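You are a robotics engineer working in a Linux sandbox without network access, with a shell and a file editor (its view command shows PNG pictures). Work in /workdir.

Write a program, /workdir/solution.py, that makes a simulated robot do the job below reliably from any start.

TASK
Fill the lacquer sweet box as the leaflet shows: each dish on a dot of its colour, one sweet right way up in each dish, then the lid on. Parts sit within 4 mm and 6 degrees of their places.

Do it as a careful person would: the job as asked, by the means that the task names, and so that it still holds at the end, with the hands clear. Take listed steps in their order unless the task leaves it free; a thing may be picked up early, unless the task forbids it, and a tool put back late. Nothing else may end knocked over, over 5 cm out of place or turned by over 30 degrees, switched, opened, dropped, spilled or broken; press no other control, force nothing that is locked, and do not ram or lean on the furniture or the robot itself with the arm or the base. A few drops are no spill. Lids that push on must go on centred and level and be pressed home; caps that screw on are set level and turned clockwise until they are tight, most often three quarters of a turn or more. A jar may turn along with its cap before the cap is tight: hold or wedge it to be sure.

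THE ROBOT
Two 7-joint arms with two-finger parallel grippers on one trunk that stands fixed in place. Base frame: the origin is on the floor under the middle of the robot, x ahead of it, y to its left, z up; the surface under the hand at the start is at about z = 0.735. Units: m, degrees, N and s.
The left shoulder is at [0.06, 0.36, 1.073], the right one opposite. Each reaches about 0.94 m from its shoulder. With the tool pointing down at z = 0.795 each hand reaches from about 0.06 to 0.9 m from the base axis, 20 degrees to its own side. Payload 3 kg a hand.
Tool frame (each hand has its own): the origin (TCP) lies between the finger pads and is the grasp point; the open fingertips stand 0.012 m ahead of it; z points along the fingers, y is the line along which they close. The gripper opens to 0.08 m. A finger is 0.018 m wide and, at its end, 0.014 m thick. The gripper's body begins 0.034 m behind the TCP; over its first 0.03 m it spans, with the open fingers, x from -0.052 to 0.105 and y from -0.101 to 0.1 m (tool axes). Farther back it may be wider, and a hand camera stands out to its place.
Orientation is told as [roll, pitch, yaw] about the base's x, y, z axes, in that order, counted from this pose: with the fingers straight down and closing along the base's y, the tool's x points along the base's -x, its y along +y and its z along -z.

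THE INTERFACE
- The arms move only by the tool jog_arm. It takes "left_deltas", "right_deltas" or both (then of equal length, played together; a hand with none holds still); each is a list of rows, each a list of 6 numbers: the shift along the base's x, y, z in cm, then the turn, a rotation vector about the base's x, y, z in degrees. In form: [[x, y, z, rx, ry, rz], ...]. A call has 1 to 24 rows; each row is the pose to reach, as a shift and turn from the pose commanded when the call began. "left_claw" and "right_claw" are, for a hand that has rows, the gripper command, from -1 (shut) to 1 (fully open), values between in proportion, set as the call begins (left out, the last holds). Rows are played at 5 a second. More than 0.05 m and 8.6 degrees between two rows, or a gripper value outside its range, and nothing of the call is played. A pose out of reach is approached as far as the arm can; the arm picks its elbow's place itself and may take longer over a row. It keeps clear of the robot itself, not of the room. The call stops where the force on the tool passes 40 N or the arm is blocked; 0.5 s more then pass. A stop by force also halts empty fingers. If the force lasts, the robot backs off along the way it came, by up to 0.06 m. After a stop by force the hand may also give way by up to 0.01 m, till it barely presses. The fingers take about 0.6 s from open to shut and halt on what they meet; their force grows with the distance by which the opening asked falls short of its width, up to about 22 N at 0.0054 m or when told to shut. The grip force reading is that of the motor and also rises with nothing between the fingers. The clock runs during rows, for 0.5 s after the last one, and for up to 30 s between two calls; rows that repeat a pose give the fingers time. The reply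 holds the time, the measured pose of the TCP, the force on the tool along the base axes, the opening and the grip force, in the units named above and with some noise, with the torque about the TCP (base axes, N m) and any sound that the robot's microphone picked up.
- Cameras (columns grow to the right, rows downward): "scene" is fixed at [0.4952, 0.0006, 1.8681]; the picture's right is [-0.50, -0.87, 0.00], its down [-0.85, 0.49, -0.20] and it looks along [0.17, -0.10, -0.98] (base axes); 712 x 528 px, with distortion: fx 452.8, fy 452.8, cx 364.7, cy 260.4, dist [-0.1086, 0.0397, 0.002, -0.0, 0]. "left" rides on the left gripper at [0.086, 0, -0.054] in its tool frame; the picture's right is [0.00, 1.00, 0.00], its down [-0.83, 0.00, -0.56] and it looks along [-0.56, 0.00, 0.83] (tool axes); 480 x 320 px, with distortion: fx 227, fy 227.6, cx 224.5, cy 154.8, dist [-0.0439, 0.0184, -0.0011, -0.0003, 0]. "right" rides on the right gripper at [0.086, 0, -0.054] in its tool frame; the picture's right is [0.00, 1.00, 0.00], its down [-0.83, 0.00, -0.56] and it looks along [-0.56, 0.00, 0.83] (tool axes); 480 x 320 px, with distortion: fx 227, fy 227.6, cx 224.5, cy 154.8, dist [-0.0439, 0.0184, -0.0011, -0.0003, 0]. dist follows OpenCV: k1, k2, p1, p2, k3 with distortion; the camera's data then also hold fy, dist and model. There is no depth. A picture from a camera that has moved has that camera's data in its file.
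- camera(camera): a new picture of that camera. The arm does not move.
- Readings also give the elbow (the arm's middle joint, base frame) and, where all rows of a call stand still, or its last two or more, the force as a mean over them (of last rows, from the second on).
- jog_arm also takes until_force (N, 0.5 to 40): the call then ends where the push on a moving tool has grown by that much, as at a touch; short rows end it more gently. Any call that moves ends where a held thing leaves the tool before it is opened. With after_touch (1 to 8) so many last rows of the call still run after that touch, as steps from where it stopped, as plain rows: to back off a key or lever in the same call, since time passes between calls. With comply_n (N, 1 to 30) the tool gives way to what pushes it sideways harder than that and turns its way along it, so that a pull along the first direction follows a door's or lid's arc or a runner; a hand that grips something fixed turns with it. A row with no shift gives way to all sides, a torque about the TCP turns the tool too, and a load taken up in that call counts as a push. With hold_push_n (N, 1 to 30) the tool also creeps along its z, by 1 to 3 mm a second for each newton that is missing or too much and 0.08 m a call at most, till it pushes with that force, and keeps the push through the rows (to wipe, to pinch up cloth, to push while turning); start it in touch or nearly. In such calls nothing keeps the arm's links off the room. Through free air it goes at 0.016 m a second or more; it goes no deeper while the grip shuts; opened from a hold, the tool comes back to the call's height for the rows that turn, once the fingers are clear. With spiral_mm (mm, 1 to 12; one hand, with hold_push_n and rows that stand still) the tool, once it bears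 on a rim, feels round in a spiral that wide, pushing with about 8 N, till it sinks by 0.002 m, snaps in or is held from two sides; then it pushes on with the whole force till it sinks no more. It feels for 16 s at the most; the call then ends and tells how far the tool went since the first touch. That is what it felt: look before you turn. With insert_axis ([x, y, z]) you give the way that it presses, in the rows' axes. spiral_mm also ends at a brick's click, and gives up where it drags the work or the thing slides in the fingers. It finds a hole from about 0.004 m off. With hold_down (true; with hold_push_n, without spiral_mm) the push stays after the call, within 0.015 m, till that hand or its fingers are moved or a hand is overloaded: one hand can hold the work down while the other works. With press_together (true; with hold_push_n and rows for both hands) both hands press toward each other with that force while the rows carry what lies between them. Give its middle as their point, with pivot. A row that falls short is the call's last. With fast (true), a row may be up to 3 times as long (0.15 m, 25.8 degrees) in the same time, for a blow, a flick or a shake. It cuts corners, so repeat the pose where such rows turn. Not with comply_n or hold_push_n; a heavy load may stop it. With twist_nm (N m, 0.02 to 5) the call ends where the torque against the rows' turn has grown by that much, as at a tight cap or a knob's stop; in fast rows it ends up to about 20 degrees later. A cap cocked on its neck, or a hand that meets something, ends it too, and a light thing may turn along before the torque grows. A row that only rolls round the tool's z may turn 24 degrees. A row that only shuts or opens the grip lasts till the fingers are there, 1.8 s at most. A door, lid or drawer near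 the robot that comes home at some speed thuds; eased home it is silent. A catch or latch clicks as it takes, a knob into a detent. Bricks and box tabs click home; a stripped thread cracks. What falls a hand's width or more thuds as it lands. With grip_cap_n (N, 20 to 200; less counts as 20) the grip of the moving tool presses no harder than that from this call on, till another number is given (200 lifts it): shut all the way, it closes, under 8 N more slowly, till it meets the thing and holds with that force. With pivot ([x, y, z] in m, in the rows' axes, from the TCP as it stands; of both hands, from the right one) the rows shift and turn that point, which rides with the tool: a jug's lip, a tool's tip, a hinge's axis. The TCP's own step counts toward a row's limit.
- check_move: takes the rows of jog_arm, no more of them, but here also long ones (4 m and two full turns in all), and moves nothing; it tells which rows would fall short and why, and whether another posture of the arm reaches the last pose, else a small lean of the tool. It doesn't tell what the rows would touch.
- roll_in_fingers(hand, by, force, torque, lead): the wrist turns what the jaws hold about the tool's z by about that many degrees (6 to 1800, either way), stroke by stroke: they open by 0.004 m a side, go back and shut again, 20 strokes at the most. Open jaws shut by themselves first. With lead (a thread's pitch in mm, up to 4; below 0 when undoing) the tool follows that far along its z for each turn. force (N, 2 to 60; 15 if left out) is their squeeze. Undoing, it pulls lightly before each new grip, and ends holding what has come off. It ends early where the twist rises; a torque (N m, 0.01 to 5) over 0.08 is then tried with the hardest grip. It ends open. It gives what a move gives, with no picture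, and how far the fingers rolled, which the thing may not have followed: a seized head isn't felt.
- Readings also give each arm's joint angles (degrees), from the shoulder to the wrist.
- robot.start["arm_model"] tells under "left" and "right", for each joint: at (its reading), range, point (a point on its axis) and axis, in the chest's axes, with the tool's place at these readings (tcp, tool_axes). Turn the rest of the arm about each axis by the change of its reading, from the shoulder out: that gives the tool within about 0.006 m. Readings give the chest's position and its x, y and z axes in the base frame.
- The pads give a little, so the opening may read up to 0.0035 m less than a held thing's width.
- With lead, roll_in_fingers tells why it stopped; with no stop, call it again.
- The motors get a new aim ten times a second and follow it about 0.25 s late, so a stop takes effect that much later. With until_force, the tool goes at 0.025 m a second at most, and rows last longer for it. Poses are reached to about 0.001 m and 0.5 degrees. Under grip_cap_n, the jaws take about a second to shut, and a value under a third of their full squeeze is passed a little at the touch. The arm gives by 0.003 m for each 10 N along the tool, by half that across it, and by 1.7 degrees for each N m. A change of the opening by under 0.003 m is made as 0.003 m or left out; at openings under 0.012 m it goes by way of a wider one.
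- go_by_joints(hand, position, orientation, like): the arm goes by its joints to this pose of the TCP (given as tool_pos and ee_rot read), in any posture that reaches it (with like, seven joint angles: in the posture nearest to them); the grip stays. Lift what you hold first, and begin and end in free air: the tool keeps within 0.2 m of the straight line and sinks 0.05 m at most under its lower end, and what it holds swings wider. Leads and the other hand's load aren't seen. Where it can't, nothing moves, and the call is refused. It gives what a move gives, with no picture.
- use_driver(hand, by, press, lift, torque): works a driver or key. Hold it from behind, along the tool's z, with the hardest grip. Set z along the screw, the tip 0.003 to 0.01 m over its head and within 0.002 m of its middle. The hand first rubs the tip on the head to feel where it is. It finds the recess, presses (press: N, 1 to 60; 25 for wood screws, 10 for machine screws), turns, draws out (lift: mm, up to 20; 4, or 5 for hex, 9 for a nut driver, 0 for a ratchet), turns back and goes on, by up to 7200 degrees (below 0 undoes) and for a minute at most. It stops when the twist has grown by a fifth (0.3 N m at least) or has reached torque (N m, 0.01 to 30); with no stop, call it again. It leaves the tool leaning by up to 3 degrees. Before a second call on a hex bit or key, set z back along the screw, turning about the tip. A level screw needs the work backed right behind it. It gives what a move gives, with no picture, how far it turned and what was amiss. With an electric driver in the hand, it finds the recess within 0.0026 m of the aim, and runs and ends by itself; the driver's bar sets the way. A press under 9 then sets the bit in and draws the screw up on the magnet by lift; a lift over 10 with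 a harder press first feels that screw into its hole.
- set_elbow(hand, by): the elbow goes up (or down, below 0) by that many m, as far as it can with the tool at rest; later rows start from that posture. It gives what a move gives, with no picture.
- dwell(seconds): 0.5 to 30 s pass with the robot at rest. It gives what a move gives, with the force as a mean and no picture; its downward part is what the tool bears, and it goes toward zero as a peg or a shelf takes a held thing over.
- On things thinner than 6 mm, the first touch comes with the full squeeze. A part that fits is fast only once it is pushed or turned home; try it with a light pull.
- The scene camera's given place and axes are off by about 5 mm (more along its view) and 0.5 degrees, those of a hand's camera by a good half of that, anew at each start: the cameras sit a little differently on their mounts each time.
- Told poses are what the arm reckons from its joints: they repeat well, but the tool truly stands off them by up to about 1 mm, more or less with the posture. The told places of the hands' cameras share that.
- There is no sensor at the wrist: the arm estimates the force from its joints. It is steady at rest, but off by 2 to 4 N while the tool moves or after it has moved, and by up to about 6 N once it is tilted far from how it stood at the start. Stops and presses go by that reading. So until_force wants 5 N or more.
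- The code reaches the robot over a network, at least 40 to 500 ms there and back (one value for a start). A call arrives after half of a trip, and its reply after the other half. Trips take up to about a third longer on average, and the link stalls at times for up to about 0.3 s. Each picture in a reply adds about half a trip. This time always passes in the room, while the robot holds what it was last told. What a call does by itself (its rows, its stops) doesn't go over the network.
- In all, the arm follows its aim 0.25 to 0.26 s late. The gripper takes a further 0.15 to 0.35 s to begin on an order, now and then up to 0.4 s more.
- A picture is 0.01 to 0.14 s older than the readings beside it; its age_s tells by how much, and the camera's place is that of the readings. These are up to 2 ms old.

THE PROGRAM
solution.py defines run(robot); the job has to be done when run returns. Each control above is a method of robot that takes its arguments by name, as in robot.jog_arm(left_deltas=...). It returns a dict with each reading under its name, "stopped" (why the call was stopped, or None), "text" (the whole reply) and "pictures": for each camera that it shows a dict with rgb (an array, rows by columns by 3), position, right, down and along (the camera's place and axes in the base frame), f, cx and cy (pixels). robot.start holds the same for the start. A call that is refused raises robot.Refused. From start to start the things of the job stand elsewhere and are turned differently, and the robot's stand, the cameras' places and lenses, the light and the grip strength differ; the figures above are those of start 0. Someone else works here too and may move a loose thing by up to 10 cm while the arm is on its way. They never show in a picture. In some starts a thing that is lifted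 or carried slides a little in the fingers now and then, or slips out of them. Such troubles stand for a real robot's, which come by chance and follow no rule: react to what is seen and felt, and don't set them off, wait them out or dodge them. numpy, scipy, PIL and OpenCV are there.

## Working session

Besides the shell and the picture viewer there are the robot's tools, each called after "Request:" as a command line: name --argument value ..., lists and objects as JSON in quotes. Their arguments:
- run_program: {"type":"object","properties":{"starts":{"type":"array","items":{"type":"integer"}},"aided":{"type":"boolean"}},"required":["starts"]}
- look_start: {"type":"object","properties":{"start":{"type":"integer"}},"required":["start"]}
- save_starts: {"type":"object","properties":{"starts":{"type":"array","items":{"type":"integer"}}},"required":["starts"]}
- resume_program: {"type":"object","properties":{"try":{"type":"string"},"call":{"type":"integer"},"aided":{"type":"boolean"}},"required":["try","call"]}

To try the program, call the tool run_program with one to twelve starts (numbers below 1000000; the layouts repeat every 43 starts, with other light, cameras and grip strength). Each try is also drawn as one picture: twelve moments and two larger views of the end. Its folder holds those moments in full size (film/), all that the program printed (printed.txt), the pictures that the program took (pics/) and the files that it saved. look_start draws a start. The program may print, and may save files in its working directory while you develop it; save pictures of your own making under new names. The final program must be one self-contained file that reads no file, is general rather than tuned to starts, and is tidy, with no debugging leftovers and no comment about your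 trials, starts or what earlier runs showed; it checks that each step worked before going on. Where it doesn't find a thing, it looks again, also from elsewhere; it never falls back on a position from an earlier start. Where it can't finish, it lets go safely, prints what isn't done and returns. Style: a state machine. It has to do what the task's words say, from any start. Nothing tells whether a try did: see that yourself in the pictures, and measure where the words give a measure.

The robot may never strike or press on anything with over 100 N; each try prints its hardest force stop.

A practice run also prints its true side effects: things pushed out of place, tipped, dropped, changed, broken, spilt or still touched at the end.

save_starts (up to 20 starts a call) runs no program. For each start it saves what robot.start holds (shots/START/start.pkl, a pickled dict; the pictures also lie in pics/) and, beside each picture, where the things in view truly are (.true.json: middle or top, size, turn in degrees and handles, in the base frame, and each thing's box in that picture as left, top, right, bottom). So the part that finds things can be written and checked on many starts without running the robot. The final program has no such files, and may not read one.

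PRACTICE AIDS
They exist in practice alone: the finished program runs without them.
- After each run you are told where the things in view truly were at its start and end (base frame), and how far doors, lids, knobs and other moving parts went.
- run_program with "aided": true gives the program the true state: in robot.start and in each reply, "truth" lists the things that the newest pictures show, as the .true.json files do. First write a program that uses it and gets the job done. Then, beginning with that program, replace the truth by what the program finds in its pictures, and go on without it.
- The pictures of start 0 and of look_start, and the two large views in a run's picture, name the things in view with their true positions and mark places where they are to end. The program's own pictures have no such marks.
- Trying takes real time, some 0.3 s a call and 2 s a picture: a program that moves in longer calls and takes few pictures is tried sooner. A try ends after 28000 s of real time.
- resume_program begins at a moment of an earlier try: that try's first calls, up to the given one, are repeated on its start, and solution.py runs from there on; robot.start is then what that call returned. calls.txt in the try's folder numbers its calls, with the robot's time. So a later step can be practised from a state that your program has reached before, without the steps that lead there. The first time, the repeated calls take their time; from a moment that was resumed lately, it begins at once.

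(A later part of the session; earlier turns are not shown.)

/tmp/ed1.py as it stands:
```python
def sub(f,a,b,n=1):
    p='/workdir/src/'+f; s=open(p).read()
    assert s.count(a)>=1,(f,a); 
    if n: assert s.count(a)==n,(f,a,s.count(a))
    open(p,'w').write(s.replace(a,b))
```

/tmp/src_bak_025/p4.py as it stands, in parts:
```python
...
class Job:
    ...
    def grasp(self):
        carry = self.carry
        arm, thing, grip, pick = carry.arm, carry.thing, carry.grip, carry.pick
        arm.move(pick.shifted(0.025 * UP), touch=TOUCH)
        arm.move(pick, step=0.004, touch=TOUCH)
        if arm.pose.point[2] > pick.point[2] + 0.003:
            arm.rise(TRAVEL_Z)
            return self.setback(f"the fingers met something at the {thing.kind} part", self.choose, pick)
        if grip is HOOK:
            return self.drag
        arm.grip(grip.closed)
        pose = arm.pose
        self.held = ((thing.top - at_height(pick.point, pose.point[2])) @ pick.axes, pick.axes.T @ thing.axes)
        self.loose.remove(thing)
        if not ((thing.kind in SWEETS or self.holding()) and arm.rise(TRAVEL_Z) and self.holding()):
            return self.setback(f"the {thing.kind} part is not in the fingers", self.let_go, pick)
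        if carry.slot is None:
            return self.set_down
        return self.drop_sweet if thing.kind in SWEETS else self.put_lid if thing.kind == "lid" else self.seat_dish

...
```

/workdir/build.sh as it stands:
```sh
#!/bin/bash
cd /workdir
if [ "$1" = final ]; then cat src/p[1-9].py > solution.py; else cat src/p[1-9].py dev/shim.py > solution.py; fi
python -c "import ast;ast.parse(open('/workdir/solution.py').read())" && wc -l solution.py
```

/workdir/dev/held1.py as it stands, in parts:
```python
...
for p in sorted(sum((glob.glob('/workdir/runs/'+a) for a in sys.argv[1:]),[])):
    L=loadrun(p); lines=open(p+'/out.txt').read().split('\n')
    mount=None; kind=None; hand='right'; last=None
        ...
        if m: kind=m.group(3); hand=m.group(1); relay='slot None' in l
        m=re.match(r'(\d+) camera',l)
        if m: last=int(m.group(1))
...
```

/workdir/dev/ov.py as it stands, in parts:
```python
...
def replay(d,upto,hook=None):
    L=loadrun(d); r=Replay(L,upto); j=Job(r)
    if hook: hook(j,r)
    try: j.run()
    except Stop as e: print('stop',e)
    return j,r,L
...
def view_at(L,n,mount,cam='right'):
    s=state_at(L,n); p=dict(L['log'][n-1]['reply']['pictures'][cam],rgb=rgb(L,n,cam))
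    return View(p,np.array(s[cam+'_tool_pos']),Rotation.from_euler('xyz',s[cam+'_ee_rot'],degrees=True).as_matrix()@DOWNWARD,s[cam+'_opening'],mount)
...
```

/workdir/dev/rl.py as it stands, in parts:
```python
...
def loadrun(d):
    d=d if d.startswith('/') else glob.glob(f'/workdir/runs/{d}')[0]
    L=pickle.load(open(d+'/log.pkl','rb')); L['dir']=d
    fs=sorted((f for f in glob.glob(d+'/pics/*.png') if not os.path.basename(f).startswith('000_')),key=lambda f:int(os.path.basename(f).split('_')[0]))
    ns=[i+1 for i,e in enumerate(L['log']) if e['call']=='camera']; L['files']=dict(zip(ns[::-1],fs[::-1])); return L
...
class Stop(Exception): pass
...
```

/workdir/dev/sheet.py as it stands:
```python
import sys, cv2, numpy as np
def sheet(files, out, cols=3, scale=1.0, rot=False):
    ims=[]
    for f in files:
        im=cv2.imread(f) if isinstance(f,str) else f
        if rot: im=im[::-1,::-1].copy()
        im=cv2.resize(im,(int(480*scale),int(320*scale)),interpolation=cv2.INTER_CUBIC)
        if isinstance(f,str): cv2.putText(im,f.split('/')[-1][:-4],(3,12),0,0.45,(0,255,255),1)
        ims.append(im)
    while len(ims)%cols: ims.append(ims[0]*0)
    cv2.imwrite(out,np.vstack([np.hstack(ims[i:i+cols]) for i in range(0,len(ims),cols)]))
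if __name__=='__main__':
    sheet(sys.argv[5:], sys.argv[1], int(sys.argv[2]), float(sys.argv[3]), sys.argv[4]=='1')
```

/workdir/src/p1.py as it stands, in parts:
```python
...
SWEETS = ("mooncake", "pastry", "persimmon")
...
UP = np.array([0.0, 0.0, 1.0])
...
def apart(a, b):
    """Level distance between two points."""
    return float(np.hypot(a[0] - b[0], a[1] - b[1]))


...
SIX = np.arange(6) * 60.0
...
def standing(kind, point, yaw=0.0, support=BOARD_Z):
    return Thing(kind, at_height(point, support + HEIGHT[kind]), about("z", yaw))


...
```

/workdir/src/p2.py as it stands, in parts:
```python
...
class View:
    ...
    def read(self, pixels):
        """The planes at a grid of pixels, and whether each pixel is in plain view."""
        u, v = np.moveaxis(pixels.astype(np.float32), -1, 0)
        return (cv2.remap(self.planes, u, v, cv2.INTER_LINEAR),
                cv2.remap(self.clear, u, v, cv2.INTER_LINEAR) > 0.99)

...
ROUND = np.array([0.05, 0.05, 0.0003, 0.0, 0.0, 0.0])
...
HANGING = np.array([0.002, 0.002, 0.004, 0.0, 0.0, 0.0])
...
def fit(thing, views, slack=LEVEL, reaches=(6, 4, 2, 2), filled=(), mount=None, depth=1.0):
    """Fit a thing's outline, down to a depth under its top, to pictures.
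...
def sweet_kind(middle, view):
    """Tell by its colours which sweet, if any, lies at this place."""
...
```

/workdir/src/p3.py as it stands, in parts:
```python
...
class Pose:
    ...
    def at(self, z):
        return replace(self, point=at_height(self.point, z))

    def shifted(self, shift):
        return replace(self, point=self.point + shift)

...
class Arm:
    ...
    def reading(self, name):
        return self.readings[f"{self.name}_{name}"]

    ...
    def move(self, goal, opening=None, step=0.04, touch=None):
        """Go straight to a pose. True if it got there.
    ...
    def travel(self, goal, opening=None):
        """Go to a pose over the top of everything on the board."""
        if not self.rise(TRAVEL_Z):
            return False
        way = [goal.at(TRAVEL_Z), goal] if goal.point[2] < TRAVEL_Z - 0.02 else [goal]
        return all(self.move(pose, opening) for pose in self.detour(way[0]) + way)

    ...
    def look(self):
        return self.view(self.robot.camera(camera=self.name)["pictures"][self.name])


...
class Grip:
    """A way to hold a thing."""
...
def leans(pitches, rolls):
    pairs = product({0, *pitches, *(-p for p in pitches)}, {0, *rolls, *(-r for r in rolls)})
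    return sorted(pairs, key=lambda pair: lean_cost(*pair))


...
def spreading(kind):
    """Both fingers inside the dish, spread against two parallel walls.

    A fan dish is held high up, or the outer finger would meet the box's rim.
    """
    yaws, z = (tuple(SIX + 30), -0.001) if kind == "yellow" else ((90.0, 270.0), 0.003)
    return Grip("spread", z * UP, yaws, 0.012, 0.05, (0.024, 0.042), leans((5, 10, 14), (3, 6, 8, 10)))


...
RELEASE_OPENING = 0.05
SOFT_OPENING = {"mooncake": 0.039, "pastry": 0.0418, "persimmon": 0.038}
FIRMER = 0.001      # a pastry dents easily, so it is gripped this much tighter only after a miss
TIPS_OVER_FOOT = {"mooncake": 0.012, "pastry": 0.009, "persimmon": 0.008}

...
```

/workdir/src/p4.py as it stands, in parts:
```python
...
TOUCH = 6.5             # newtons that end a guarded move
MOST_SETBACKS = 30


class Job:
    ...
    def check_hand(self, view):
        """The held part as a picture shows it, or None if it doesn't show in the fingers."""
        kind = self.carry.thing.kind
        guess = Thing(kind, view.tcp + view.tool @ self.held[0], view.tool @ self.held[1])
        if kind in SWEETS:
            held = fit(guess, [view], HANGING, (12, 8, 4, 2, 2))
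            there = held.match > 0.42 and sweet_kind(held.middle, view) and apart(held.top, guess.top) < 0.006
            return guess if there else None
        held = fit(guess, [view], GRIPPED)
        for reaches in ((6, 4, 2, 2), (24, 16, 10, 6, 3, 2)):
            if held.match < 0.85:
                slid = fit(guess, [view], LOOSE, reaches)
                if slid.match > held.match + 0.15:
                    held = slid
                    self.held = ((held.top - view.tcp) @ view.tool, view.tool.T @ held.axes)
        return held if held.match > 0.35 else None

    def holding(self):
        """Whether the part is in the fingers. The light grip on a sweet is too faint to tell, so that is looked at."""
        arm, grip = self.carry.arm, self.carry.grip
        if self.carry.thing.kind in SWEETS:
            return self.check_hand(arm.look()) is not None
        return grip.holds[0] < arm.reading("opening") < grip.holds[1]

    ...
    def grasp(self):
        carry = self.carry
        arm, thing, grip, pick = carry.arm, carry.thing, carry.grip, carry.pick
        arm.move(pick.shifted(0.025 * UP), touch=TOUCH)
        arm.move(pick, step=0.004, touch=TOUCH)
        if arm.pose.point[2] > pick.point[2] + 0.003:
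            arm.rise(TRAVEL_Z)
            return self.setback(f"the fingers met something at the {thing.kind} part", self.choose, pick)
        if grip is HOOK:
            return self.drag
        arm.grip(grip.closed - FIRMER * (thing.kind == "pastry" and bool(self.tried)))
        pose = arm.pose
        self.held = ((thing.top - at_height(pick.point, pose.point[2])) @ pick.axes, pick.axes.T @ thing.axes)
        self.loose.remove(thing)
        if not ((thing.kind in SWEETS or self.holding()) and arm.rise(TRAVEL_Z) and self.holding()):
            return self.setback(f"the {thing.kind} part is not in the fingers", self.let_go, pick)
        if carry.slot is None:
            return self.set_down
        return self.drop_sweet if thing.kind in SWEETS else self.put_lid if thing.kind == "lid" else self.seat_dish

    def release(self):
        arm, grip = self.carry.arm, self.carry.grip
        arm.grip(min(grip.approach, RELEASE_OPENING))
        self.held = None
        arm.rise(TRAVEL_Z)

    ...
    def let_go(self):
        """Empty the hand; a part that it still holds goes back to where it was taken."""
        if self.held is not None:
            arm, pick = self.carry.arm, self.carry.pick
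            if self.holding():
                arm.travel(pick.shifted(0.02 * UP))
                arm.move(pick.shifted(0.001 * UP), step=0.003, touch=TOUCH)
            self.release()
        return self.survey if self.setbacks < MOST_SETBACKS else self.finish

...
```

```bash
cd /workdir/dev; sed -i "s|    L=loadrun(p); lines|    if not os.path.exists(p+'/log.pkl'): continue\n    L=loadrun(p); lines|" held1.py; time python held1.py '01[89]_*' '02[0-6]_*' 2>&1 | grep -v '^stop cal' | tail -20
python - <<'EOF'
import pickle,numpy as np
np.set_printoptions(suppress=True,linewidth=200,precision=1)
D=pickle.load(open('/tmp/held1.pkl','rb'))
for e in D:
    truly=np.linalg.norm(e['d'])<0.015
    e['truly']=truly
for kind in ('mooncake','pastry','persimmon'):
    H=[e for e in D if e['kind']==kind and e['truly']]; N=[e for e in D if e['kind']==kind and not e['truly']]
    print(kind,len(H),len(N))
    print(' held match pct',np.percentile([e['match'] for e in H],[0,2,5,25,50,100]).round(2).tolist(),'g',np.percentile([e['g'] for e in H],[0,2,5,25,50,100]).round(2).tolist())
    for e in H:
        if not e['ok'] or e['match']<0.5 or e['sk'] is None: print('  H',e['run'],e['n'],e['hand'],e['state'],e['relay'],e['ok'],'d',e['d']*1000,'tilt',e['tilt'],'o',e['o'],'g',e['g'],'m %.2f'%e['match'],'off',e['off']*1000,e['sk'])
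    for e in N: print('  N',e['run'],e['n'],e['hand'],e['state'],e['relay'],e['ok'],'d',e['d']*1000,'o',e['o'],'g',e['g'],'m %.2f'%e['match'],'off',e['off']*1000,e['sk'])
EOF
```

```text
385
mooncake 156 2
 held match pct [0.3, 0.35, 0.38, 0.6, 0.75, 1.0] g [3.5, 4.71, 4.97, 6.2, 6.9, 17.4]
  H 022_start2 219 right set_down True True d [0.6 0.5 4.9] tilt 20 o 0.0406 g 6.5 m 0.48 off [ 6.6  2.3 -3.7] persimmon
  H 022_start33 240 right set_down True True d [0.4 0.7 4.7] tilt 20 o 0.0409 g 7.2 m 0.38 off [1.3 0.9 2.7] persimmon
  H 022_start35 229 right set_down True True d [-1.  -0.2  4.7] tilt 21 o 0.0405 g 8.4 m 0.38 off [1.  1.4 1.7] mooncake
  H 022_start35 262 right set_down True True d [-1.6  0.2  6. ] tilt 26 o 0.0408 g 7.9 m 0.43 off [3.3 1.2 1.5] mooncake
  H 022_start42 273 right grasp True True d [-2.7 -0.1  6.9] tilt 34 o 0.0403 g 6.9 m 0.40 off [ 6.7 -0.5 -3.4] mooncake
  H 022_start42 276 right set_down True True d [-2.3 -3.   7.2] tilt 34 o 0.0403 g 6.9 m 0.38 off [ 1.9 -0.2  2.4] mooncake
  H 022_start5 247 right set_down True True d [ 0.  -0.2  6.4] tilt 25 o 0.0409 g 6.5 m 0.41 off [1.2 1.5 4. ] mooncake
  H 022_start5 277 right grasp True True d [-2.6  0.1  7.3] tilt 34 o 0.0409 g 6.3 m 0.48 off [1.4 0.5 4.7] mooncake
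  H 022_start6 231 right set_down True True d [-0.5 -0.1  4.6] tilt 21 o 0.0408 g 7.3 m 0.42 off [ 1.7 -0.   2.6] mooncake
  H 022_start6 264 right set_down True True d [-0.3 -0.3  5.3] tilt 24 o 0.0405 g 5.0 m 0.46 off [ 4.4  0.7 -0.9] mooncake
  H 026_start10 281 right grasp True True d [-0.4  0.2  4.5] tilt 20 o 0.0404 g 10.3 m 0.43 off [2.9 0.5 1. ] mooncake
  H 026_start10 284 right set_down True True d [-0.9 -0.4  4.4] tilt 20 o 0.0404 g 10.1 m 0.48 off [1.6 1.  2.5] persimmon
  H 026_start10 314 right grasp True True d [-0.6  0.1  6.8] tilt 25 o 0.0406 g 11.0 m 0.30 off [2.2 2.4 2.5] persimmon
  H 026_start10 317 right set_down True True d [-0.5  0.4  6.3] tilt 26 o 0.0406 g 10.8 m 0.30 off [1.9 0.5 3.9] persimmon
  H 026_start10 330 right grasp False False d [0.2 0.1 0. ] tilt 0 o 0.0404 g 8.6 m 0.59 off [-5.5 -3.8  5.9] persimmon
  H 026_start10 331 right let_go False False d [ 0.2  0.1 -1. ] tilt 0 o 0.0404 g 8.6 m 0.59 off [-5.5 -3.7  5.9] persimmon
  H 026_start12 306 right grasp True True d [-0.3  1.7  5.7] tilt 23 o 0.0405 g 10.3 m 0.30 off [-2.1  2.2  1.8] mooncake
  H 026_start12 309 right set_down True True d [-0.1  0.2  5.2] tilt 23 o 0.0405 g 9.8 m 0.38 off [0.8 1.1 4. ] persimmon
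  H 026_start13 271 right grasp True True d [-1.   0.8  4.1] tilt 21 o 0.0422 g 17.4 m 0.35 off [0.2 1.7 4.2] mooncake
  H 026_start13 274 right set_down True True d [-0.8  0.7  4.4] tilt 21 o 0.0422 g 17.3 m 0.36 off [2.6 1.5 0.1] mooncake
  H 026_start15 210 right set_down True True d [-0.5 -0.2  5.9] tilt 24 o 0.0402 g 9.0 m 0.48 off [1.9 0.4 3.7] mooncake
  H 026_start15 240 right grasp True True d [0.4 0.1 4.8] tilt 20 o 0.0403 g 11.3 m 0.40 off [ 3.7 -0.7 -0. ] mooncake
  H 026_start18 263 right set_down True True d [-0.2  0.3  3.9] tilt 21 o 0.0405 g 4.9 m 0.48 off [2.1 0.6 1.2] persimmon
  H 026_start19 244 right set_down True True d [ 0.4 -0.2  5.5] tilt 23 o 0.0405 g 5.5 m 0.42 off [2.8 2.7 0.3] mooncake
  H 026_start36 286 right grasp True True d [-2.6  0.6  5.6] tilt 26 o 0.0413 g 5.6 m 0.45 off [-0.6 -0.2  4.3] mooncake
  H 026_start36 289 right set_down True True d [-2.1 -1.4  5.8] tilt 26 o 0.0413 g 6.0 m 0.37 off [ 3.   2.  -1.1] mooncake
  N 022_start42 212 right grasp False False d [ -2.    0.5 -66.6] o 0.0389 g 0.0 m 0.00 off [0. 0. 0.] pastry
  N 022_start42 213 right let_go False False d [ -2.    0.5 -66.6] o 0.0389 g 0.0 m 0.13 off [ 1.7 -2.2 -2.6] pastry
pastry 145 36
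 held match pct [0.08, 0.14, 0.37, 0.66, 0.85, 0.98] g [0.2, 0.39, 0.5, 0.9, 1.2, 2.1]
  H 022_start25 270 right grasp True True d [ 0.2 -0.4  0.8] tilt 27 o 0.0406 g 0.8 m 0.46 off [ 1.8 -0.1 -3.2] pastry
  H 022_start25 273 right set_down True True d [-0.4  0.3  1. ] tilt 27 o 0.0406 g 1.7 m 0.44 off [ 1.5 -0.  -2.9] pastry
  H 022_start33 364 right grasp True True d [ 0.4 -0.2 -0.2] tilt 26 o 0.0403 g 1.7 m 0.41 off [ 2.3  0.5 -3.8] pastry
  H 022_start33 367 right set_down True True d [ 0.6  0.4 -0.5] tilt 26 o 0.0403 g 1.8 m 0.46 off [ 1.3  1.6 -3.8] pastry
  H 022_start35 310 right grasp True True d [ 0.7 -0.2  1.3] tilt 24 o 0.0405 g 2.0 m 0.44 off [ 1.9 -0.1 -1.6] pastry
  H 022_start35 313 right set_down True True d [0.6 1.1 1.1] tilt 24 o 0.0405 g 1.7 m 0.38 off [ 1.3  1.7 -1.8] pastry
  H 022_start35 344 right grasp True False d [-0.4 -0.2  0.8] tilt 28 o 0.0395 g 2.1 m 0.15 off [ 0.3  0.1 -1.9] None
  H 022_start35 345 right let_go True False d [-0.4 -0.2  0.8] tilt 28 o 0.0395 g 2.1 m 0.13 off [ 0.3  0.2 -1.9] None
  H 022_start35 370 right grasp True True d [-0.8  0.3  1.1] tilt 28 o 0.0403 g 1.7 m 0.44 off [ 1.4  0.3 -2.6] pastry
  H 022_start35 373 right set_down True True d [-0.8 -0.9  2. ] tilt 29 o 0.0403 g 1.4 m 0.35 off [ 0.2  1.5 -2.6] pastry
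  H 022_start4 363 right grasp True True d [0.1 0.3 1. ] tilt 25 o 0.0405 g 1.4 m 0.45 off [ 1.9  0.2 -1.7] pastry
  H 022_start4 366 right set_down True True d [-0.1  0.5  1.2] tilt 25 o 0.0405 g 0.9 m 0.45 off [ 1.9  0.3 -1.8] pastry
  H 022_start6 434 right grasp True True d [ 0.6 -0.2  1.6] tilt 29 o 0.0405 g 1.2 m 0.42 off [ 2.7 -0.1 -2.7] pastry
  H 022_start6 437 right set_down True True d [0.1 0.7 2. ] tilt 29 o 0.0405 g 0.8 m 0.47 off [ 2.5  1.3 -2.8] pastry
  H 026_start10 438 right grasp True True d [-0.4 -0.4  0.2] tilt 27 o 0.041 g 1.9 m 0.39 off [ 1.1 -0.1 -3. ] pastry
  H 026_start10 441 right set_down True True d [ 0.2 -0.4  0.5] tilt 27 o 0.041 g 1.8 m 0.44 off [ 0.9  0.2 -2.9] pastry
  H 026_start10 482 right drop_sweet False False d [0.2 0.  0.7] tilt 0 o 0.0402 g 1.7 m 0.59 off [-0.3 -0.1  0.3] None
  H 026_start12 360 right set_down True True d [-0.1  0.1  0.4] tilt 22 o 0.041 g 1.3 m 0.49 off [ 2.   0.6 -3. ] pastry
  H 026_start12 391 right grasp True False d [0.3 0.2 2.3] tilt 32 o 0.0409 g 1.0 m 0.17 off [-1.3 -0.1  3.3] None
  H 026_start12 392 right let_go True False d [ 0.3 -0.8  1.3] tilt 32 o 0.0409 g 1.0 m 0.08 off [-3.   0.1  0. ] None
  H 026_start12 421 right grasp True True d [-0.5  0.4  1.7] tilt 32 o 0.0399 g 2.0 m 0.45 off [ 3.4 -0.1 -5.3] pastry
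  H 026_start12 424 right set_down True True d [ 0.  -0.4  1.5] tilt 32 o 0.0399 g 1.4 m 0.39 off [ 1.9  2.9 -5.2] pastry
  H 026_start14 337 right grasp True True d [-0.5  0.   1.8] tilt 36 o 0.0411 g 1.2 m 0.38 off [ 4.9  0.1 -6.3] pastry
  H 026_start14 340 right set_down True True d [-1.   0.7  2.3] tilt 36 o 0.0411 g 0.9 m 0.42 off [ 5.   0.2 -6.4] pastry
  H 026_start15 338 right grasp True True d [-0.8  0.   2. ] tilt 34 o 0.0407 g 1.9 m 0.40 off [ 2.3  0.  -3.3] pastry
  H 026_start15 341 right set_down True True d [-0.9 -0.5  2.6] tilt 34 o 0.0407 g 1.2 m 0.38 off [ 2.3  0.3 -3.3] pastry
  H 026_start18 387 right grasp True False d [ 1.1 -0.2  1.1] tilt 32 o 0.0412 g 0.8 m 0.16 off [ 0.5 -0.8 -2.5] None
  H 026_start18 388 right let_go True False d [ 1.1 -0.2  1.1] tilt 32 o 0.0412 g 0.8 m 0.12 off [-0.   1.  -2.1] None
  H 026_start18 415 right grasp True True d [ 0.3 -0.1  1.9] tilt 32 o 0.0409 g 0.8 m 0.45 off [ 3.   0.4 -3.7] pastry
  H 026_start19 313 right grasp True True d [-0.3  0.1  2.2] tilt 41 o 0.0409 g 1.3 m 0.44 off [ 6.2  0.6 -6.5] pastry
  H 026_start19 316 right set_down True True d [ 0.3 -0.2  2.5] tilt 41 o 0.0409 g 1.6 m 0.37 off [ 5.5  2.1 -6.4] pastry
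  H 026_start36 385 right set_down True True d [ 0.7 -0.2  0.3] tilt 22 o 0.0422 g 0.9 m 0.46 off [ 1.8  0.2 -2.3] pastry
  N 022_start2 287 right grasp False False d [  0.7   0.1 -82.3] o 0.0409 g 0.1 m 0.17 off [-2.1 -0.2  0.5] None
  N 022_start2 288 right let_go False False d [  0.7   0.1 -82.3] o 0.0409 g 0.1 m 0.17 off [2.  0.  0.3] None
  N 022_start25 285 right grasp False False d [ -0.4  -0.1 -70.4] o 0.04 g 0.0 m 0.17 off [ 1.6 -3.4  4.6] None
  N 022_start25 286 right let_go False False d [ -0.4  -0.1 -70.4] o 0.04 g 0.0 m 0.11 off [ 1.6 -3.4 -0.1] None
  N 022_start33 303 right grasp False False d [ -0.8  -0.7 -70.1] o 0.0401 g 0.0 m 0.16 off [ 2.4 -4.9  1.4] persimmon
  N 022_start33 304 right let_go False False d [ -0.8  -0.7 -70.1] o 0.0401 g 0.0 m 0.14 off [ 3.8 -4.9  2.3] persimmon
  N 022_start4 302 right grasp False False d [ -0.5  -1.1 -70.9] o 0.04 g 0.0 m 0.02 off [-0.9 -1.4 -5.4] None
  N 022_start4 303 right let_go False False d [ -0.5  -1.1 -70.9] o 0.04 g 0.0 m 0.06 off [-0.4  0.7  3.1] None
  N 022_start42 308 right grasp False False d [ -0.4  -1.  -70.4] o 0.0413 g 0.0 m 0.15 off [-0.5  0.5  0.7] None
  N 022_start42 309 right let_go False False d [ -0.4  -1.  -70.4] o 0.0413 g 0.0 m 0.19 off [0.9 1.6 0.2] None
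  N 022_start5 312 right grasp False False d [ -0.8   0.5 -70.6] o 0.0403 g 0.1 m 0.03 off [ 0.9 -3.  -5. ] None
  N 022_start5 313 right let_go False False d [ -0.8   0.5 -70.6] o 0.0403 g 0.1 m 0.05 off [ 1.4 -3.4 -5. ] None
  N 022_start6 294 right grasp False False d [  0.6   0.7 -70.4] o 0.0408 g 0.0 m 0.18 off [ 1.  -2.3  1. ] None
  N 022_start6 295 right let_go False False d [  0.6   0.7 -70.4] o 0.0408 g 0.0 m 0.09 off [ 0.5 -2.9 -0.7] None
  N 022_start6 319 right grasp False False d [  0.7   0.2 -82.3] o 0.0401 g 0.2 m 0.09 off [0.  1.7 1.5] None
  N 022_start6 320 right let_go False False d [  0.7   0.2 -82.3] o 0.0401 g 0.2 m 0.12 off [0.6 0.1 4.4] None
  N 022_start6 382 right grasp True False d [  0.6  -0.1 -75.5] o 0.0408 g 0.2 m 0.20 off [-0.9 -2.3 -0.4] pastry
  N 022_start6 383 right let_go True False d [  0.6  -0.1 -75.5] o 0.0408 g 0.2 m 0.27 off [-0.9 -2.2 -0.1] pastry
  N 022_start6 408 right grasp True False d [  0.5   0.1 -75.5] o 0.0405 g 0.1 m 0.08 off [ 1.5 -0.3  4. ] pastry
  N 022_start6 409 right let_go True False d [  0.5   0.1 -75.5] o 0.0405 g 0.1 m 0.19 off [0.5 0.1 3.6] pastry
  N 026_start10 375 right grasp False False d [ -0.1   0.3 -70.7] o 0.0416 g 0.1 m 0.11 off [ 1.6 -1.1  0.9] None
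  N 026_start10 376 right let_go False False d [ -0.1   0.3 -70.7] o 0.0416 g 0.1 m 0.07 off [-0.7  0.9  0.3] None
  N 026_start10 453 right grasp False False d [  0.    0.  -69.8] o 0.0418 g 0.0 m 0.46 off [ 2.8 -3.  -3.8] None
  N 026_start10 454 right let_go False False d [  0.    0.  -69.8] o 0.0418 g 0.0 m 0.44 off [ 4.1 -0.1 -5.3] None
  N 026_start12 438 right grasp False False d [ -1.2  -0.9 -70.4] o 0.041 g 0.1 m 0.25 off [-0.7  0.2  0.4] None
  N 026_start12 439 right let_go False False d [ -1.2  -0.9 -70.4] o 0.041 g 0.1 m 0.25 off [-0.2 -0.   0.3] None
  N 026_start15 291 right grasp False False d [  0.3   0.  -70.6] o 0.0414 g 0.0 m 0.16 off [-0.1 -0.6 -0.8] persimmon
  N 026_start15 292 right let_go False False d [  0.3   0.  -70.6] o 0.0414 g 0.0 m 0.12 off [ 0.6 -2.1 -3.2] None
  N 026_start18 293 right grasp False False d [  0.2   2.  -70.5] o 0.0418 g 0.1 m 0.13 off [ 0.8 -0.   1.2] None
  N 026_start18 294 right let_go False False d [  0.2   2.  -70.5] o 0.0418 g 0.1 m 0.07 off [ 2.1 -1.5 -4. ] None
  N 026_start18 358 right grasp True False d [  6.4  -2.2 -73.8] o 0.042 g 0.0 m 0.26 off [-0.8  0.9  3.4] pastry
  N 026_start18 359 right let_go True False d [  6.4  -2.2 -73.8] o 0.042 g 0.0 m 0.26 off [-0.4 -3.   2.5] pastry
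  N 026_start36 319 right grasp False False d [  0.4  -0.1 -70.4] o 0.0422 g 0.0 m 0.02 off [0.6 0.  2.9] pastry
  N 026_start36 320 right let_go False False d [  0.4  -0.1 -70.4] o 0.0422 g 0.0 m 0.04 off [0.7 0.1 3.8] pastry
  N 026_start40 357 right grasp False False d [ -0.3  -0.4 -82.2] o 0.0418 g 0.1 m 0.08 off [-0.9  0.8  0.7] pastry
  N 026_start40 358 right let_go False False d [ -0.3  -0.4 -82.2] o 0.0418 g 0.1 m 0.06 off [-2.1  1.4 -0.7] pastry
persimmon 46 0
 held match pct [0.11, 0.15, 0.22, 0.61, 0.68, 0.9] g [6.2, 6.2, 6.6, 7.4, 8.45, 10.6]
  H 022_start33 397 right grasp True True d [0.1 0.2 1.5] tilt 39 o 0.0399 g 8.8 m 0.45 off [-0.4 -0.2 -0.9] persimmon
  H 022_start33 400 right set_down True True d [-0.3 -0.1  1.5] tilt 39 o 0.0399 g 8.2 m 0.41 off [ 1.3 -0.4 -2.9] persimmon
  H 026_start10 538 right set_down True True d [0.  0.  0.2] tilt 34 o 0.0396 g 8.6 m 0.11 off [-0.1 -0.6  1.6] persimmon
  H 026_start12 483 right grasp True True d [-1.6  0.   0.2] tilt 24 o 0.0399 g 9.0 m 0.42 off [-2.9 -0.1  2.5] persimmon
  H 026_start12 486 right set_down True True d [-1.1 -1.1 -0.6] tilt 24 o 0.0399 g 8.5 m 0.30 off [-1.8 -1.   2.1] persimmon
  H 026_start14 372 right grasp True True d [-1.2  0.5 -0.4] tilt 26 o 0.04 g 7.4 m 0.26 off [-3.3  0.3  2.5] persimmon
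  H 026_start14 375 right set_down True True d [-1.2  0.5 -0.4] tilt 27 o 0.04 g 7.7 m 0.16 off [-1.9  0.2  2.6] persimmon
  H 026_start15 377 right drop_sweet False True d [-0.8 -0.4 -0.1] tilt 1 o 0.0393 g 9.5 m 0.39 off [-1.5 -1.5  3.3] persimmon
  H 026_start18 453 right set_down True True d [-0.6 -0.3  1.1] tilt 35 o 0.0403 g 6.2 m 0.21 off [-2.2 -1.2  4.3] persimmon
real	0m30.201s
user	0m29.771s
sys	0m0.340s
```

```bash
cd /workdir/dev; python - <<'EOF'
import pickle,numpy as np
np.set_printoptions(suppress=True,linewidth=200,precision=1)
D=pickle.load(open('/tmp/held1.pkl','rb'))
for kind in ('mooncake','pastry','persimmon'):
    H=[e for e in D if e['kind']==kind and np.linalg.norm(e['d'])<0.015 and e['state']=='drop_sweet']
    d=np.array([e['d'] for e in H])*1000; off=np.array([e['off'] for e in H])*1000
    print(kind,len(H),'d mean',d.mean(0),'sd',d.std(0),'fit-true mean',(off-d).mean(0),'sd',(off-d).std(0))
    for e in H:
        if np.linalg.norm(e['d'][:2])>0.0013 or abs(e['d'][2])>0.0015 or np.linalg.norm((e['off']-e['d'])[:2])>0.002 or e['tilt']>2: print('  ',e['run'],e['n'],'d',e['d']*1000,'tilt',e['tilt'],'o',e['o'],'g',e['g'],'m %.2f'%e['match'],'off',e['off']*1000,e['sk'])
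EOF
cat endcheck.py; python endcheck.py '026_*'
```

```text
mooncake 54 d mean [-0.2 -0.2  0. ] sd [0.5 0.6 0.5] fit-true mean [ 0.7  0.7 -1. ] sd [0.8 0.7 0.6]
   022_start25 182 d [-0.2 -1.2 -0.1] tilt 0 o 0.0403 g 8.7 m 0.81 off [ 0.7  0.7 -1.6] mooncake
   022_start35 210 d [-1.2  0.2 -0.7] tilt 0 o 0.0405 g 6.8 m 0.68 off [ 1.1  0.3 -2. ] mooncake
   022_start35 243 d [-1.2 -0.4  0.3] tilt 0 o 0.0405 g 8.7 m 0.77 off [ 1.4  0.3 -1.2] persimmon
   022_start4 268 d [-0.8  0.   0.5] tilt 1 o 0.0407 g 6.6 m 0.80 off [ 1.6 -0.1 -0.4] persimmon
   022_start42 292 d [-0.4 -1.6 -0.3] tilt 1 o 0.0409 g 6.6 m 0.81 off [-0.1 -0.2 -0.7] persimmon
   026_start10 359 d [-1.3 -0.6  0.5] tilt 0 o 0.0402 g 10.1 m 0.86 off [ 0.6  0.5 -1.6] persimmon
   026_start13 222 d [-0.3 -0.8 -0.2] tilt 0 o 0.0406 g 6.3 m 0.93 off [ 0.4  1.3 -1.5] mooncake
   026_start13 288 d [-1.6 -0.2  0.9] tilt 0 o 0.041 g 6.9 m 0.89 off [ 0.1  0.2 -0.8] persimmon
   026_start15 191 d [ 0.  -2.1  0.1] tilt 1 o 0.0402 g 11.1 m 0.93 off [ 0.3  0.4 -1.5] mooncake
   026_start31 307 d [ 0.1 -0.7  0.1] tilt 0 o 0.0408 g 7.3 m 0.68 off [ 0.4  1.5 -1.7] persimmon
   026_start40 253 d [-0.2 -1.5  0.4] tilt 0 o 0.041 g 5.6 m 0.96 off [ 1.1  0.5 -1.1] mooncake
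pastry 55 d mean [-0.1  0.1  0.2] sd [0.5 0.6 0.6] fit-true mean [ 0.4  1.  -0.9] sd [1.1 0.8 0.7]
   022_start25 312 d [ 0.2 -1.5 -1. ] tilt 0 o 0.0403 g 1.1 m 0.94 off [-0.3  1.5 -1.5] pastry
   022_start4 329 d [-0.6 -0.4  0.4] tilt 0 o 0.0405 g 1.7 m 0.96 off [ 1.2  1.1 -0.1] pastry
   022_start42 353 d [-0.9 -1.  -0.3] tilt 0 o 0.0403 g 1.2 m 0.81 off [ 1.4  0.7 -1.1] pastry
   022_start42 371 d [-0.2 -1.4 -0.1] tilt 0 o 0.0403 g 1.7 m 0.74 off [-0.7  2.2 -1. ] pastry
   022_start5 357 d [ 0.1 -0.4  1.3] tilt 0 o 0.0401 g 0.9 m 0.83 off [-0.8  1.7 -0.4] pastry
   026_start14 303 d [-0.7  1.1 -0.1] tilt 1 o 0.0411 g 1.5 m 0.93 off [ 0.7  1.6 -1.4] pastry
   026_start14 321 d [-0.3  1.6 -0.1] tilt 0 o 0.0407 g 1.3 m 0.95 off [-0.7  2.4 -2.1] pastry
   026_start14 356 d [-1.2 -0.4 -0.6] tilt 1 o 0.0411 g 1.6 m 0.83 off [ 1.5  0.1 -0.7] pastry
   026_start19 297 d [ 0.3 -0.3  1.8] tilt 1 o 0.0403 g 1.0 m 0.91 off [-0.7  1.2 -0.3] pastry
   026_start31 343 d [-0.3 -0.9 -0.5] tilt 0 o 0.0418 g 1.2 m 0.89 off [-0.5  2.1 -1.7] pastry
   026_start31 361 d [ 0.8  0.5 -0.6] tilt 1 o 0.0422 g 0.5 m 0.62 off [-2.5 -0.2  0.7] pastry
   026_start40 322 d [ 0.4 -0.8  1. ] tilt 0 o 0.0416 g 1.0 m 0.84 off [ 0.3  1.2 -0.8] pastry
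   026_start40 340 d [ 0.5 -0.4  0.2] tilt 1 o 0.0418 g 0.6 m 0.95 off [-0.5  1.5 -1.6] pastry
persimmon 18 d mean [-0.1  0.1  0.4] sd [0.6 0.5 0.4] fit-true mean [-0.2 -0.9  1.8] sd [1.2 1.5 2. ]
   022_start25 330 d [0.8 0.7 0.3] tilt 1 o 0.0395 g 10.0 m 0.67 off [-0.6 -1.7  4.3] persimmon
   022_start42 389 d [-0.7 -0.6 -0.2] tilt 0 o 0.0403 g 9.4 m 0.70 off [ 0.5  1.3 -0.4] persimmon
   022_start5 393 d [0.3 0.2 1. ] tilt 0 o 0.0401 g 7.2 m 0.63 off [-2.3 -1.9  4.9] persimmon
   026_start10 554 d [ 0.4  0.9 -0. ] tilt 1 o 0.0392 g 8.2 m 0.74 off [-0.6 -1.2  3.2] persimmon
   026_start12 500 d [-1.1  0.8  0.4] tilt 0 o 0.0395 g 9.0 m 0.90 off [-0.2 -0.6  0.9] persimmon
   026_start18 469 d [ 0.7  0.9 -0.3] tilt 0 o 0.0401 g 6.9 m 0.67 off [-1.3 -3.2  5.5] persimmon
   026_start31 379 d [0.2 0.4 0.4] tilt 0 o 0.0398 g 8.4 m 0.67 off [-0.8 -2.2  4.2] persimmon
   026_start36 417 d [ 0.1 -0.2  0.6] tilt 1 o 0.0403 g 7.0 m 0.61 off [-1.2 -2.   3.9] persimmon
from rl import *
KIND={'pink fan dish':'pink','green fan dish':'green','yellow six-sided dish':'yellow','mooncake':'mooncake','white pastry':'pastry','dried persimmon':'persimmon','lacquer lid':'lid','lacquer sweet box':'box'}
for d in sorted(sum((glob.glob('/workdir/runs/'+a) for a in sys.argv[1:]),[])):
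    L=loadrun(d); best=None
    for i,e in enumerate(L['log']):
        T=e.get('reply',{}).get('truth') if e['call']=='camera' else None
        if not T: continue
        b=[t for t in T if t['name']=='lacquer sweet box']
        if not b: continue
        b=b[0]; I=[t for t in T if t['name'] in KIND and KIND[t['name']] not in('box','lid') and np.hypot(*(np.array(t['centre'][:2])-b['centre'][:2]))<0.09 and t['centre'][2]<0.776]
        if best is None or len(I)>=len(best[2]): best=(i+1,b,I)
    if not best: continue
    n,b,I=best; out=[]
    for t in I:
        v=(np.array(t['centre'][:2])-b['centre'][:2])*1000; a=np.degrees(np.arctan2(v[1],v[0]))-(b['yaw']+90); k=round(a/60); r=np.hypot(*v); q=np.radians(a-60*k)
        out.append(f"{KIND[t['name']][:3]}({r*np.cos(q):.0f},{r*np.sin(q):.0f}"+(f",t{t['tilt']}" if t['tilt'] else '')+')')
    print(os.path.basename(d),n,len(I),' '.join(sorted(out)))
026_start10 561 14 gre(64,0) gre(65,-1) gre(65,1) moo(66,1) moo(68,-1) moo(69,1) pas(68,2) pas(69,-1) pas(69,0) per(1,0) pin(64,0) pin(65,-1) pin(65,1) yel(1,0)
026_start12 507 14 gre(65,0) gre(65,1) gre(65,1) moo(67,0) moo(68,-0) moo(68,0) pas(66,1) pas(68,0) pas(68,0) per(1,-0) pin(64,0) pin(65,1) pin(65,1) yel(1,1)
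026_start13 368 14 gre(64,0) gre(64,1) gre(65,1) moo(66,0) moo(68,1) moo(69,1) pas(67,0) pas(68,-0) pas(68,0) per(1,0) pin(64,1) pin(64,1) pin(65,0) yel(0,0)
026_start14 413 14 gre(64,0) gre(65,0) gre(65,1) moo(68,0) moo(69,-1) moo(69,-1) pas(68,-0) pas(68,0) pas(69,0) per(0,0) pin(64,-0) pin(65,-1) pin(65,0) yel(1,1)
026_start15 403 14 gre(64,-1) gre(64,0) gre(65,1) moo(66,-1) moo(69,-1) moo(69,1) pas(67,0) pas(68,-1) pas(69,1) per(1,1) pin(64,0) pin(65,-1) pin(65,1) yel(0,0)
026_start18 494 14 gre(64,-0) gre(64,-0) gre(65,0) moo(68,-0) moo(68,0) moo(69,-1) pas(67,5) pas(68,0) pas(69,-1) per(1,-1) pin(64,-0) pin(65,-1) pin(65,0) yel(0,0)
026_start19 377 14 gre(64,0) gre(65,-1) gre(65,1) moo(67,-0) moo(68,-0) moo(68,1) pas(67,-0) pas(68,-1) pas(69,1) per(0,0) pin(64,0) pin(65,-1) pin(65,1) yel(1,1)
026_start27 337 6 gre(64,1) gre(65,1) pin(65,-1) pin(65,-1) pin(65,1) yel(1,1)
026_start3 300 6 gre(64,0) gre(64,1) pin(64,-0) pin(64,0) pin(65,0) yel(0,0)
026_start31 386 14 gre(63,0) gre(65,1) gre(65,1) moo(67,-0) moo(67,0) moo(68,0) pas(68,1) pas(69,0) pas(69,1) per(0,0) pin(64,-0) pin(64,0) pin(65,0) yel(1,0)
026_start36 442 14 gre(64,-0) gre(65,0) gre(65,1) moo(67,-0) moo(68,0) moo(69,-1) pas(68,-0) pas(69,-1) pas(69,1) per(1,1) pin(65,-1) pin(65,-1) pin(65,0) yel(1,0)
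026_start40 429 14 gre(64,1) gre(65,-1) gre(65,1) moo(67,0) moo(67,0) moo(68,-1) pas(67,0) pas(68,-1) pas(69,1) per(1,-0) pin(64,0) pin(65,1) pin(65,1) yel(0,0)
```

```bash
cd /workdir; for d in runs/02[0-6]_*; do [ -f $d/out.txt ] && grep -H "^setback" $d/out.txt | sed 's|runs/||; s|/out.txt||'; done | awk -F: '{k=$1; a[k]=a[k] ";" $3} END{for(k in a) print k, a[k]}' | sort | sed 's/ part//g; s/ the / /g' | cut -c1-330; grep -l "SOUND" runs/02[0-6]_*/out.txt | head -30; grep -h "SOUND" runs/02[0-6]_*/out.txt | sed 's/.*SOUND//' | sort | uniq -c
```

```text
022_start10 ; no pink is in sight; no pink is in sight; no pink is in sight; no pink is in sight
022_start14 ; hand met something on its way; hand met something on its way; hand met something on its way; hand met something on its way; hand met something on its way
022_start2 ; pastry is not in fingers
022_start25 ; pastry is not in fingers
022_start27 ; yellow is not where it was; no pink is in sight; no pink is in sight; no pink is in sight; no pink is in sight
022_start3 ; yellow is not where it was; no pink is in sight; no pink is in sight; no pink is in sight; no pink is in sight; dish does not go down; hand met something on its way; hand met something on its way; hand met something on its way; hand met something on its way; hand met something on its way; hand met something on its w
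022_start33 ; pastry is not in fingers; persimmon lies otherwise than thought
022_start35 ; pastry is not in fingers
022_start4 ; green is not where it was; pastry is not in fingers
022_start42 ; mooncake is not in fingers; mooncake lies otherwise than thought; pastry is not in fingers
022_start5 ; mooncake lies otherwise than thought; pastry is not in fingers
022_start6 ; pastry is not in fingers; pastry is not in fingers; pastry is not in fingers; pastry is not in fingers; pastry lies otherwise than thought
026_start10 ; mooncake is not in fingers; pastry is not in fingers; pastry is not in fingers; sweet and box don't show together; persimmon lies otherwise than thought
026_start12 ; yellow lies otherwise than thought; pastry is not in fingers; pastry lies otherwise than thought; pastry is not in fingers
026_start14 ; pastry lies otherwise than thought
026_start15 ; pink lies otherwise than thought; pastry is not in fingers; pastry lies otherwise than thought
026_start18 ; green lies otherwise than thought; pastry is not in fingers; pastry is not in fingers; pastry is not in fingers; pastry lies otherwise than thought; persimmon lies otherwise than thought
026_start19 ; pastry lies otherwise than thought
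026_start27 ; green is not in fingers; green is not in fingers; dish and box don't show together; no green is in sight
026_start3 ; dish and box don't show together; no green is in sight; no green is in sight; no green is in sight
026_start36 ; pastry is not in fingers
026_start40 ; pastry is not in fingers
```

```bash
cd /workdir; cp -r src /tmp/src_bak_026; python - <<'EOF'
exec(open('/tmp/ed1.py').read())
sub('p3.py','''    """Both fingers inside the dish, spread against two parallel walls.

    A fan dish is held high up, or the outer finger would meet the box's rim.
    """
    yaws, z = (tuple(SIX + 30), -0.001) if kind == "yellow" else ((90.0, 270.0), 0.003)
    return Grip("spread", z * UP, yaws, 0.012, 0.05, (0.024, 0.042), leans((5, 10, 14), (3, 6, 8, 10)))
''','''    """Both fingers inside the dish, spread gently against two parallel walls.

    A fan dish is held high up, or the outer finger would meet the box's rim.
    """
    yaws, z, spread = (tuple(SIX + 30), -0.001, 0.033) if kind == "yellow" else ((90.0, 270.0), 0.003, 0.036)
    return Grip("spread", z * UP, yaws, 0.012, spread, (0.024, spread - 0.0015), leans((5, 10, 14), (3, 6, 8, 10)))
''')
sub('p3.py','''"pastry": 0.0418, "persimmon": 0.038}
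FIRMER = 0.001      # a pastry dents easily, so it is gripped this much tighter only after a miss
''','''"pastry": 0.041, "persimmon": 0.038}
''')
sub('p4.py','''arm.grip(grip.closed - FIRMER * (thing.kind == "pastry" and bool(self.tried)))''','''arm.grip(grip.closed)''')
sub('p4.py','''            held = fit(guess, [view], HANGING, (12, 8, 4, 2, 2))
            there = held.match > 0.42 and sweet_kind(held.middle, view) and apart(held.top, guess.top) < 0.006
            return guess if there else None
''','''            if self.carry.arm.reading("finger_force") > FAINT_GRIP:
                return guess
            held = fit(guess, [view], HANGING, (12, 8, 4, 2, 2))
            return guess if held.match > 0.55 and apart(held.top, guess.top) < 0.004 else None
''')
sub('p4.py','''        """Whether the part is in the fingers. The light grip on a sweet is too faint to tell, so that is looked at."""
        arm, grip = self.carry.arm, self.carry.grip
        if self.carry.thing.kind in SWEETS:
            return self.check_hand(arm.look()) is not None
''','''        """Whether the part is in the fingers. Where the grip on a sweet is too faint to tell, it is looked at."""
        arm, grip = self.carry.arm, self.carry.grip
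        if self.carry.thing.kind in SWEETS:
            return arm.reading("finger_force") > FAINT_GRIP or self.check_hand(arm.look()) is not None
''')
sub('p4.py','''MOST_SETBACKS = 30
''','''FAINT_GRIP = 0.45       # newtons that empty fingers at rest don't read
MOST_SETBACKS = 30
''')
sub('p4.py','''        """Empty the hand; a part that it still holds goes back to where it was taken."""
        if self.held is not None:
            arm, pick = self.carry.arm, self.carry.pick
            if self.holding():
                arm.travel(pick.shifted(0.02 * UP))
                arm.move(pick.shifted(0.001 * UP), step=0.003, touch=TOUCH)
            self.release()
''','''        """Empty the hand where the part was taken; if it seems empty, just high enough to clear the part."""
        if self.held is not None:
            arm, pick = self.carry.arm, self.carry.pick
            height = 0.001 if self.holding() else 0.03
            arm.travel(pick.shifted((height + 0.02) * UP))
            arm.move(pick.shifted(height * UP), step=0.003, touch=TOUCH)
            self.release()
''')
EOF
./build.sh; grep -h "^[0-9]* t=" runs/026_start{12,18,36,40}/out.txt | python -c "
import sys,re,collections
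c=collections.Counter()
for l in sys.stdin:
    m=re.search(r'o=(\S+) g=(\S+)',l)
    o=float(m.group(1))
    if o>0.048: c[m.group(2)]+=1
print(sorted(c.items()))"
```

```text
1498 solution.py
[('0.0', 249), ('0.1', 246), ('0.2', 31), ('0.3', 2)]
```

```bash
cd /workdir/dev; cat > placed1.py <<'EOF'
from ov import *
import re
KIND={'mooncake':'mooncake','white pastry':'pastry','dried persimmon':'persimmon'}
out=[]
for p in sorted(sum((glob.glob('/workdir/runs/'+a) for a in sys.argv[1:]),[])):
    if not os.path.exists(p+'/log.pkl'): continue
    L=loadrun(p); lines=open(p+'/out.txt').read().split('\n')
    def hook(j,r):
        def survey(): raise Stop('cal')
        j.survey=survey
    j,r,_=replay(p,10**9,hook)
    for i,l in enumerate(lines):
        m=re.match(r'(\d+) camera',l)
        if m: last=int(m.group(1))
        if l.startswith('== '): st=l.split()[1]
        m=re.match(r'   track_box True box (\[.*?\]) yaw (\S+)',l)
        if m and st=='inspect':
            box=standing('box',eval(m.group(1)),float(m.group(2))); j.box=box
            v=view_at(L,last,j.right.mount)
            T=L['log'][last-1]['reply'].get('truth') or []
            b=[t for t in T if t['name']=='lacquer sweet box'][0]
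            for q in T:
                if q['name'] in KIND and apart(q['centre'],box.top)<0.09 and q['centre'][2]<0.776:
                    kind=KIND[q['name']]
                    slot=min(range(7),key=lambda k:apart(j.goal(kind,k).top,q['centre']))
                    goal=j.goal(kind,slot); seen=fit(goal,[v],ROUND,(16,8,5,3,2))
                    true_off=(np.array(q['centre'])-b['centre']-(goal.top-box.top))[:2]
                    out.append(dict(run=os.path.basename(p),n=last,kind=kind,slot=slot,true=true_off,seen=(seen.top-goal.top)[:2],match=seen.match,sk=sweet_kind(seen.middle,v)))
pickle.dump(out,open('/tmp/placed1.pkl','wb')); print(len(out))
EOF
python placed1.py '022_*' '026_*' | grep -v '^stop'; python - <<'EOF'
import pickle,numpy as np
np.set_printoptions(suppress=True,linewidth=200,precision=1)
D=pickle.load(open('/tmp/placed1.pkl','rb'))
for kind in ('mooncake','pastry','persimmon'):
    H=[e for e in D if e['kind']==kind]
    er=np.array([e['seen']-e['true'] for e in H])*1000; s=np.linalg.norm([e['seen'] for e in H],axis=1)*1000
    print(kind,len(H),'err mean',er.mean(0),'sd',er.std(0),'seen pct',np.percentile(s,[50,90,99,100]),'match',np.percentile([e['match'] for e in H],[0,5,50]).round(2).tolist())
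    for e,x in zip(H,s):
        if x>2.8 or e['match']<0.5 or e['sk']!=kind: print('  ',e['run'],e['n'],e['slot'],'true',e['true']*1000,'seen',e['seen']*1000,'m %.2f'%e['match'],e['sk'])
EOF
```

```text
527
mooncake 338 err mean [1.1 0.6] sd [1.5 1.1] seen pct [ 1.7  2.7  6.5 10.2] match [0.35, 0.5, 0.73]
   022_start2 205 2 true [-0.5  0.1] seen [-7.8 -4.9] m 0.42 persimmon
   022_start2 240 2 true [-0.5  0.1] seen [-7.9 -6.5] m 0.46 persimmon
   022_start2 260 2 true [-0.5  0.1] seen [2.5 1.5] m 0.85 mooncake
   022_start2 278 2 true [-0.6  0.2] seen [-7.2  0.5] m 0.42 persimmon
   022_start2 323 2 true [-0.5  0.1] seen [2.6 1.4] m 0.88 mooncake
   022_start2 341 2 true [-0.5  0.1] seen [-6.9  0.8] m 0.44 persimmon
   022_start25 207 4 true [-3.1 -0.9] seen [-3.1 -1.3] m 0.71 mooncake
   022_start25 225 4 true [-3.1 -0.9] seen [-3.1 -1.1] m 0.77 mooncake
   022_start25 243 4 true [-3.1 -0.9] seen [-2.9 -1.1] m 0.71 mooncake
   022_start25 261 4 true [-3.1 -0.8] seen [-3.2 -1.2] m 0.73 mooncake
   022_start25 319 4 true [-3.1 -0.9] seen [-3.1 -0.9] m 0.69 mooncake
   022_start25 337 4 true [-3.1 -0.9] seen [-3.2 -1.3] m 0.73 mooncake
   022_start35 217 2 true [-0.6 -0.4] seen [2.9 1.2] m 0.58 mooncake
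   022_start35 301 2 true [-0.6 -0.4] seen [3.2 1.5] m 0.67 mooncake
   022_start35 334 2 true [-0.5 -0.5] seen [3.4 1.8] m 0.73 mooncake
   022_start35 394 2 true [-0.5 -0.5] seen [3.2 1.7] m 0.60 mooncake
   022_start4 293 4 true [0.9 0.4] seen [ 1.1 -0. ] m 0.42 mooncake
   022_start4 336 2 true [ 0.4 -2. ] seen [1.5 0.2] m 0.48 mooncake
   022_start4 354 2 true [ 0.3 -1.9] seen [0.4 1.3] m 0.40 mooncake
   026_start12 381 2 true [-0.2 -1.2] seen [-1.3 -0.9] m 0.36 mooncake
   026_start15 198 2 true [ 0.3 -1.9] seen [3.3 0.5] m 0.73 mooncake
   026_start15 231 2 true [ 0.2 -1.9] seen [3.9 0.7] m 0.60 mooncake
   026_start15 264 2 true [ 0.  -1.8] seen [3.3 0.3] m 0.65 mooncake
   026_start15 282 2 true [ 0.  -1.8] seen [3.1 0.2] m 0.73 mooncake
   026_start15 328 2 true [ 0.  -1.8] seen [3.5 0.5] m 0.62 mooncake
   026_start15 366 2 true [ 0.  -1.8] seen [3.  0.1] m 0.65 mooncake
   026_start15 384 2 true [ 0.  -1.8] seen [3.6 0.4] m 0.67 mooncake
   026_start19 232 2 true [ 0.  -0.8] seen [-4.2 -1.9] m 0.35 mooncake
   026_start19 265 2 true [ 0.  -0.8] seen [-1.9  0. ] m 0.44 mooncake
   026_start19 284 2 true [ 0.  -0.8] seen [-3.9 -1.6] m 0.52 mooncake
   026_start19 341 2 true [ 0.  -0.8] seen [-5.6 -1.2] m 0.44 mooncake
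   026_start36 277 6 true [ 0.4 -1. ] seen [ 2.9 -0.4] m 0.81 mooncake
   026_start36 406 6 true [ 0.4 -1. ] seen [ 2.9 -0.6] m 0.75 mooncake
pastry 169 err mean [0.5 0.3] sd [0.5 0.5] seen pct [0.7 1.7 5.4 5.5] match [0.59, 0.74, 0.89]
   026_start18 348 3 true [-4.5 -3. ] seen [-4.5 -3.2] m 0.80 pastry
   026_start18 441 3 true [-4.4 -3. ] seen [-4.4 -3.1] m 0.86 pastry
   026_start18 476 3 true [-4.5 -3. ] seen [-4.4 -3.2] m 0.82 pastry
persimmon 20 err mean [1.8 1.4] sd [0.6 0.6] seen pct [2.1 2.7 3.1 3.2] match [0.56, 0.56, 0.69]
   022_start25 337 0 true [1. 1.] seen [2.6 1. ] m 0.67 persimmon
   026_start31 386 0 true [0. 0.] seen [3.1 0.8] m 0.71 persimmon
```

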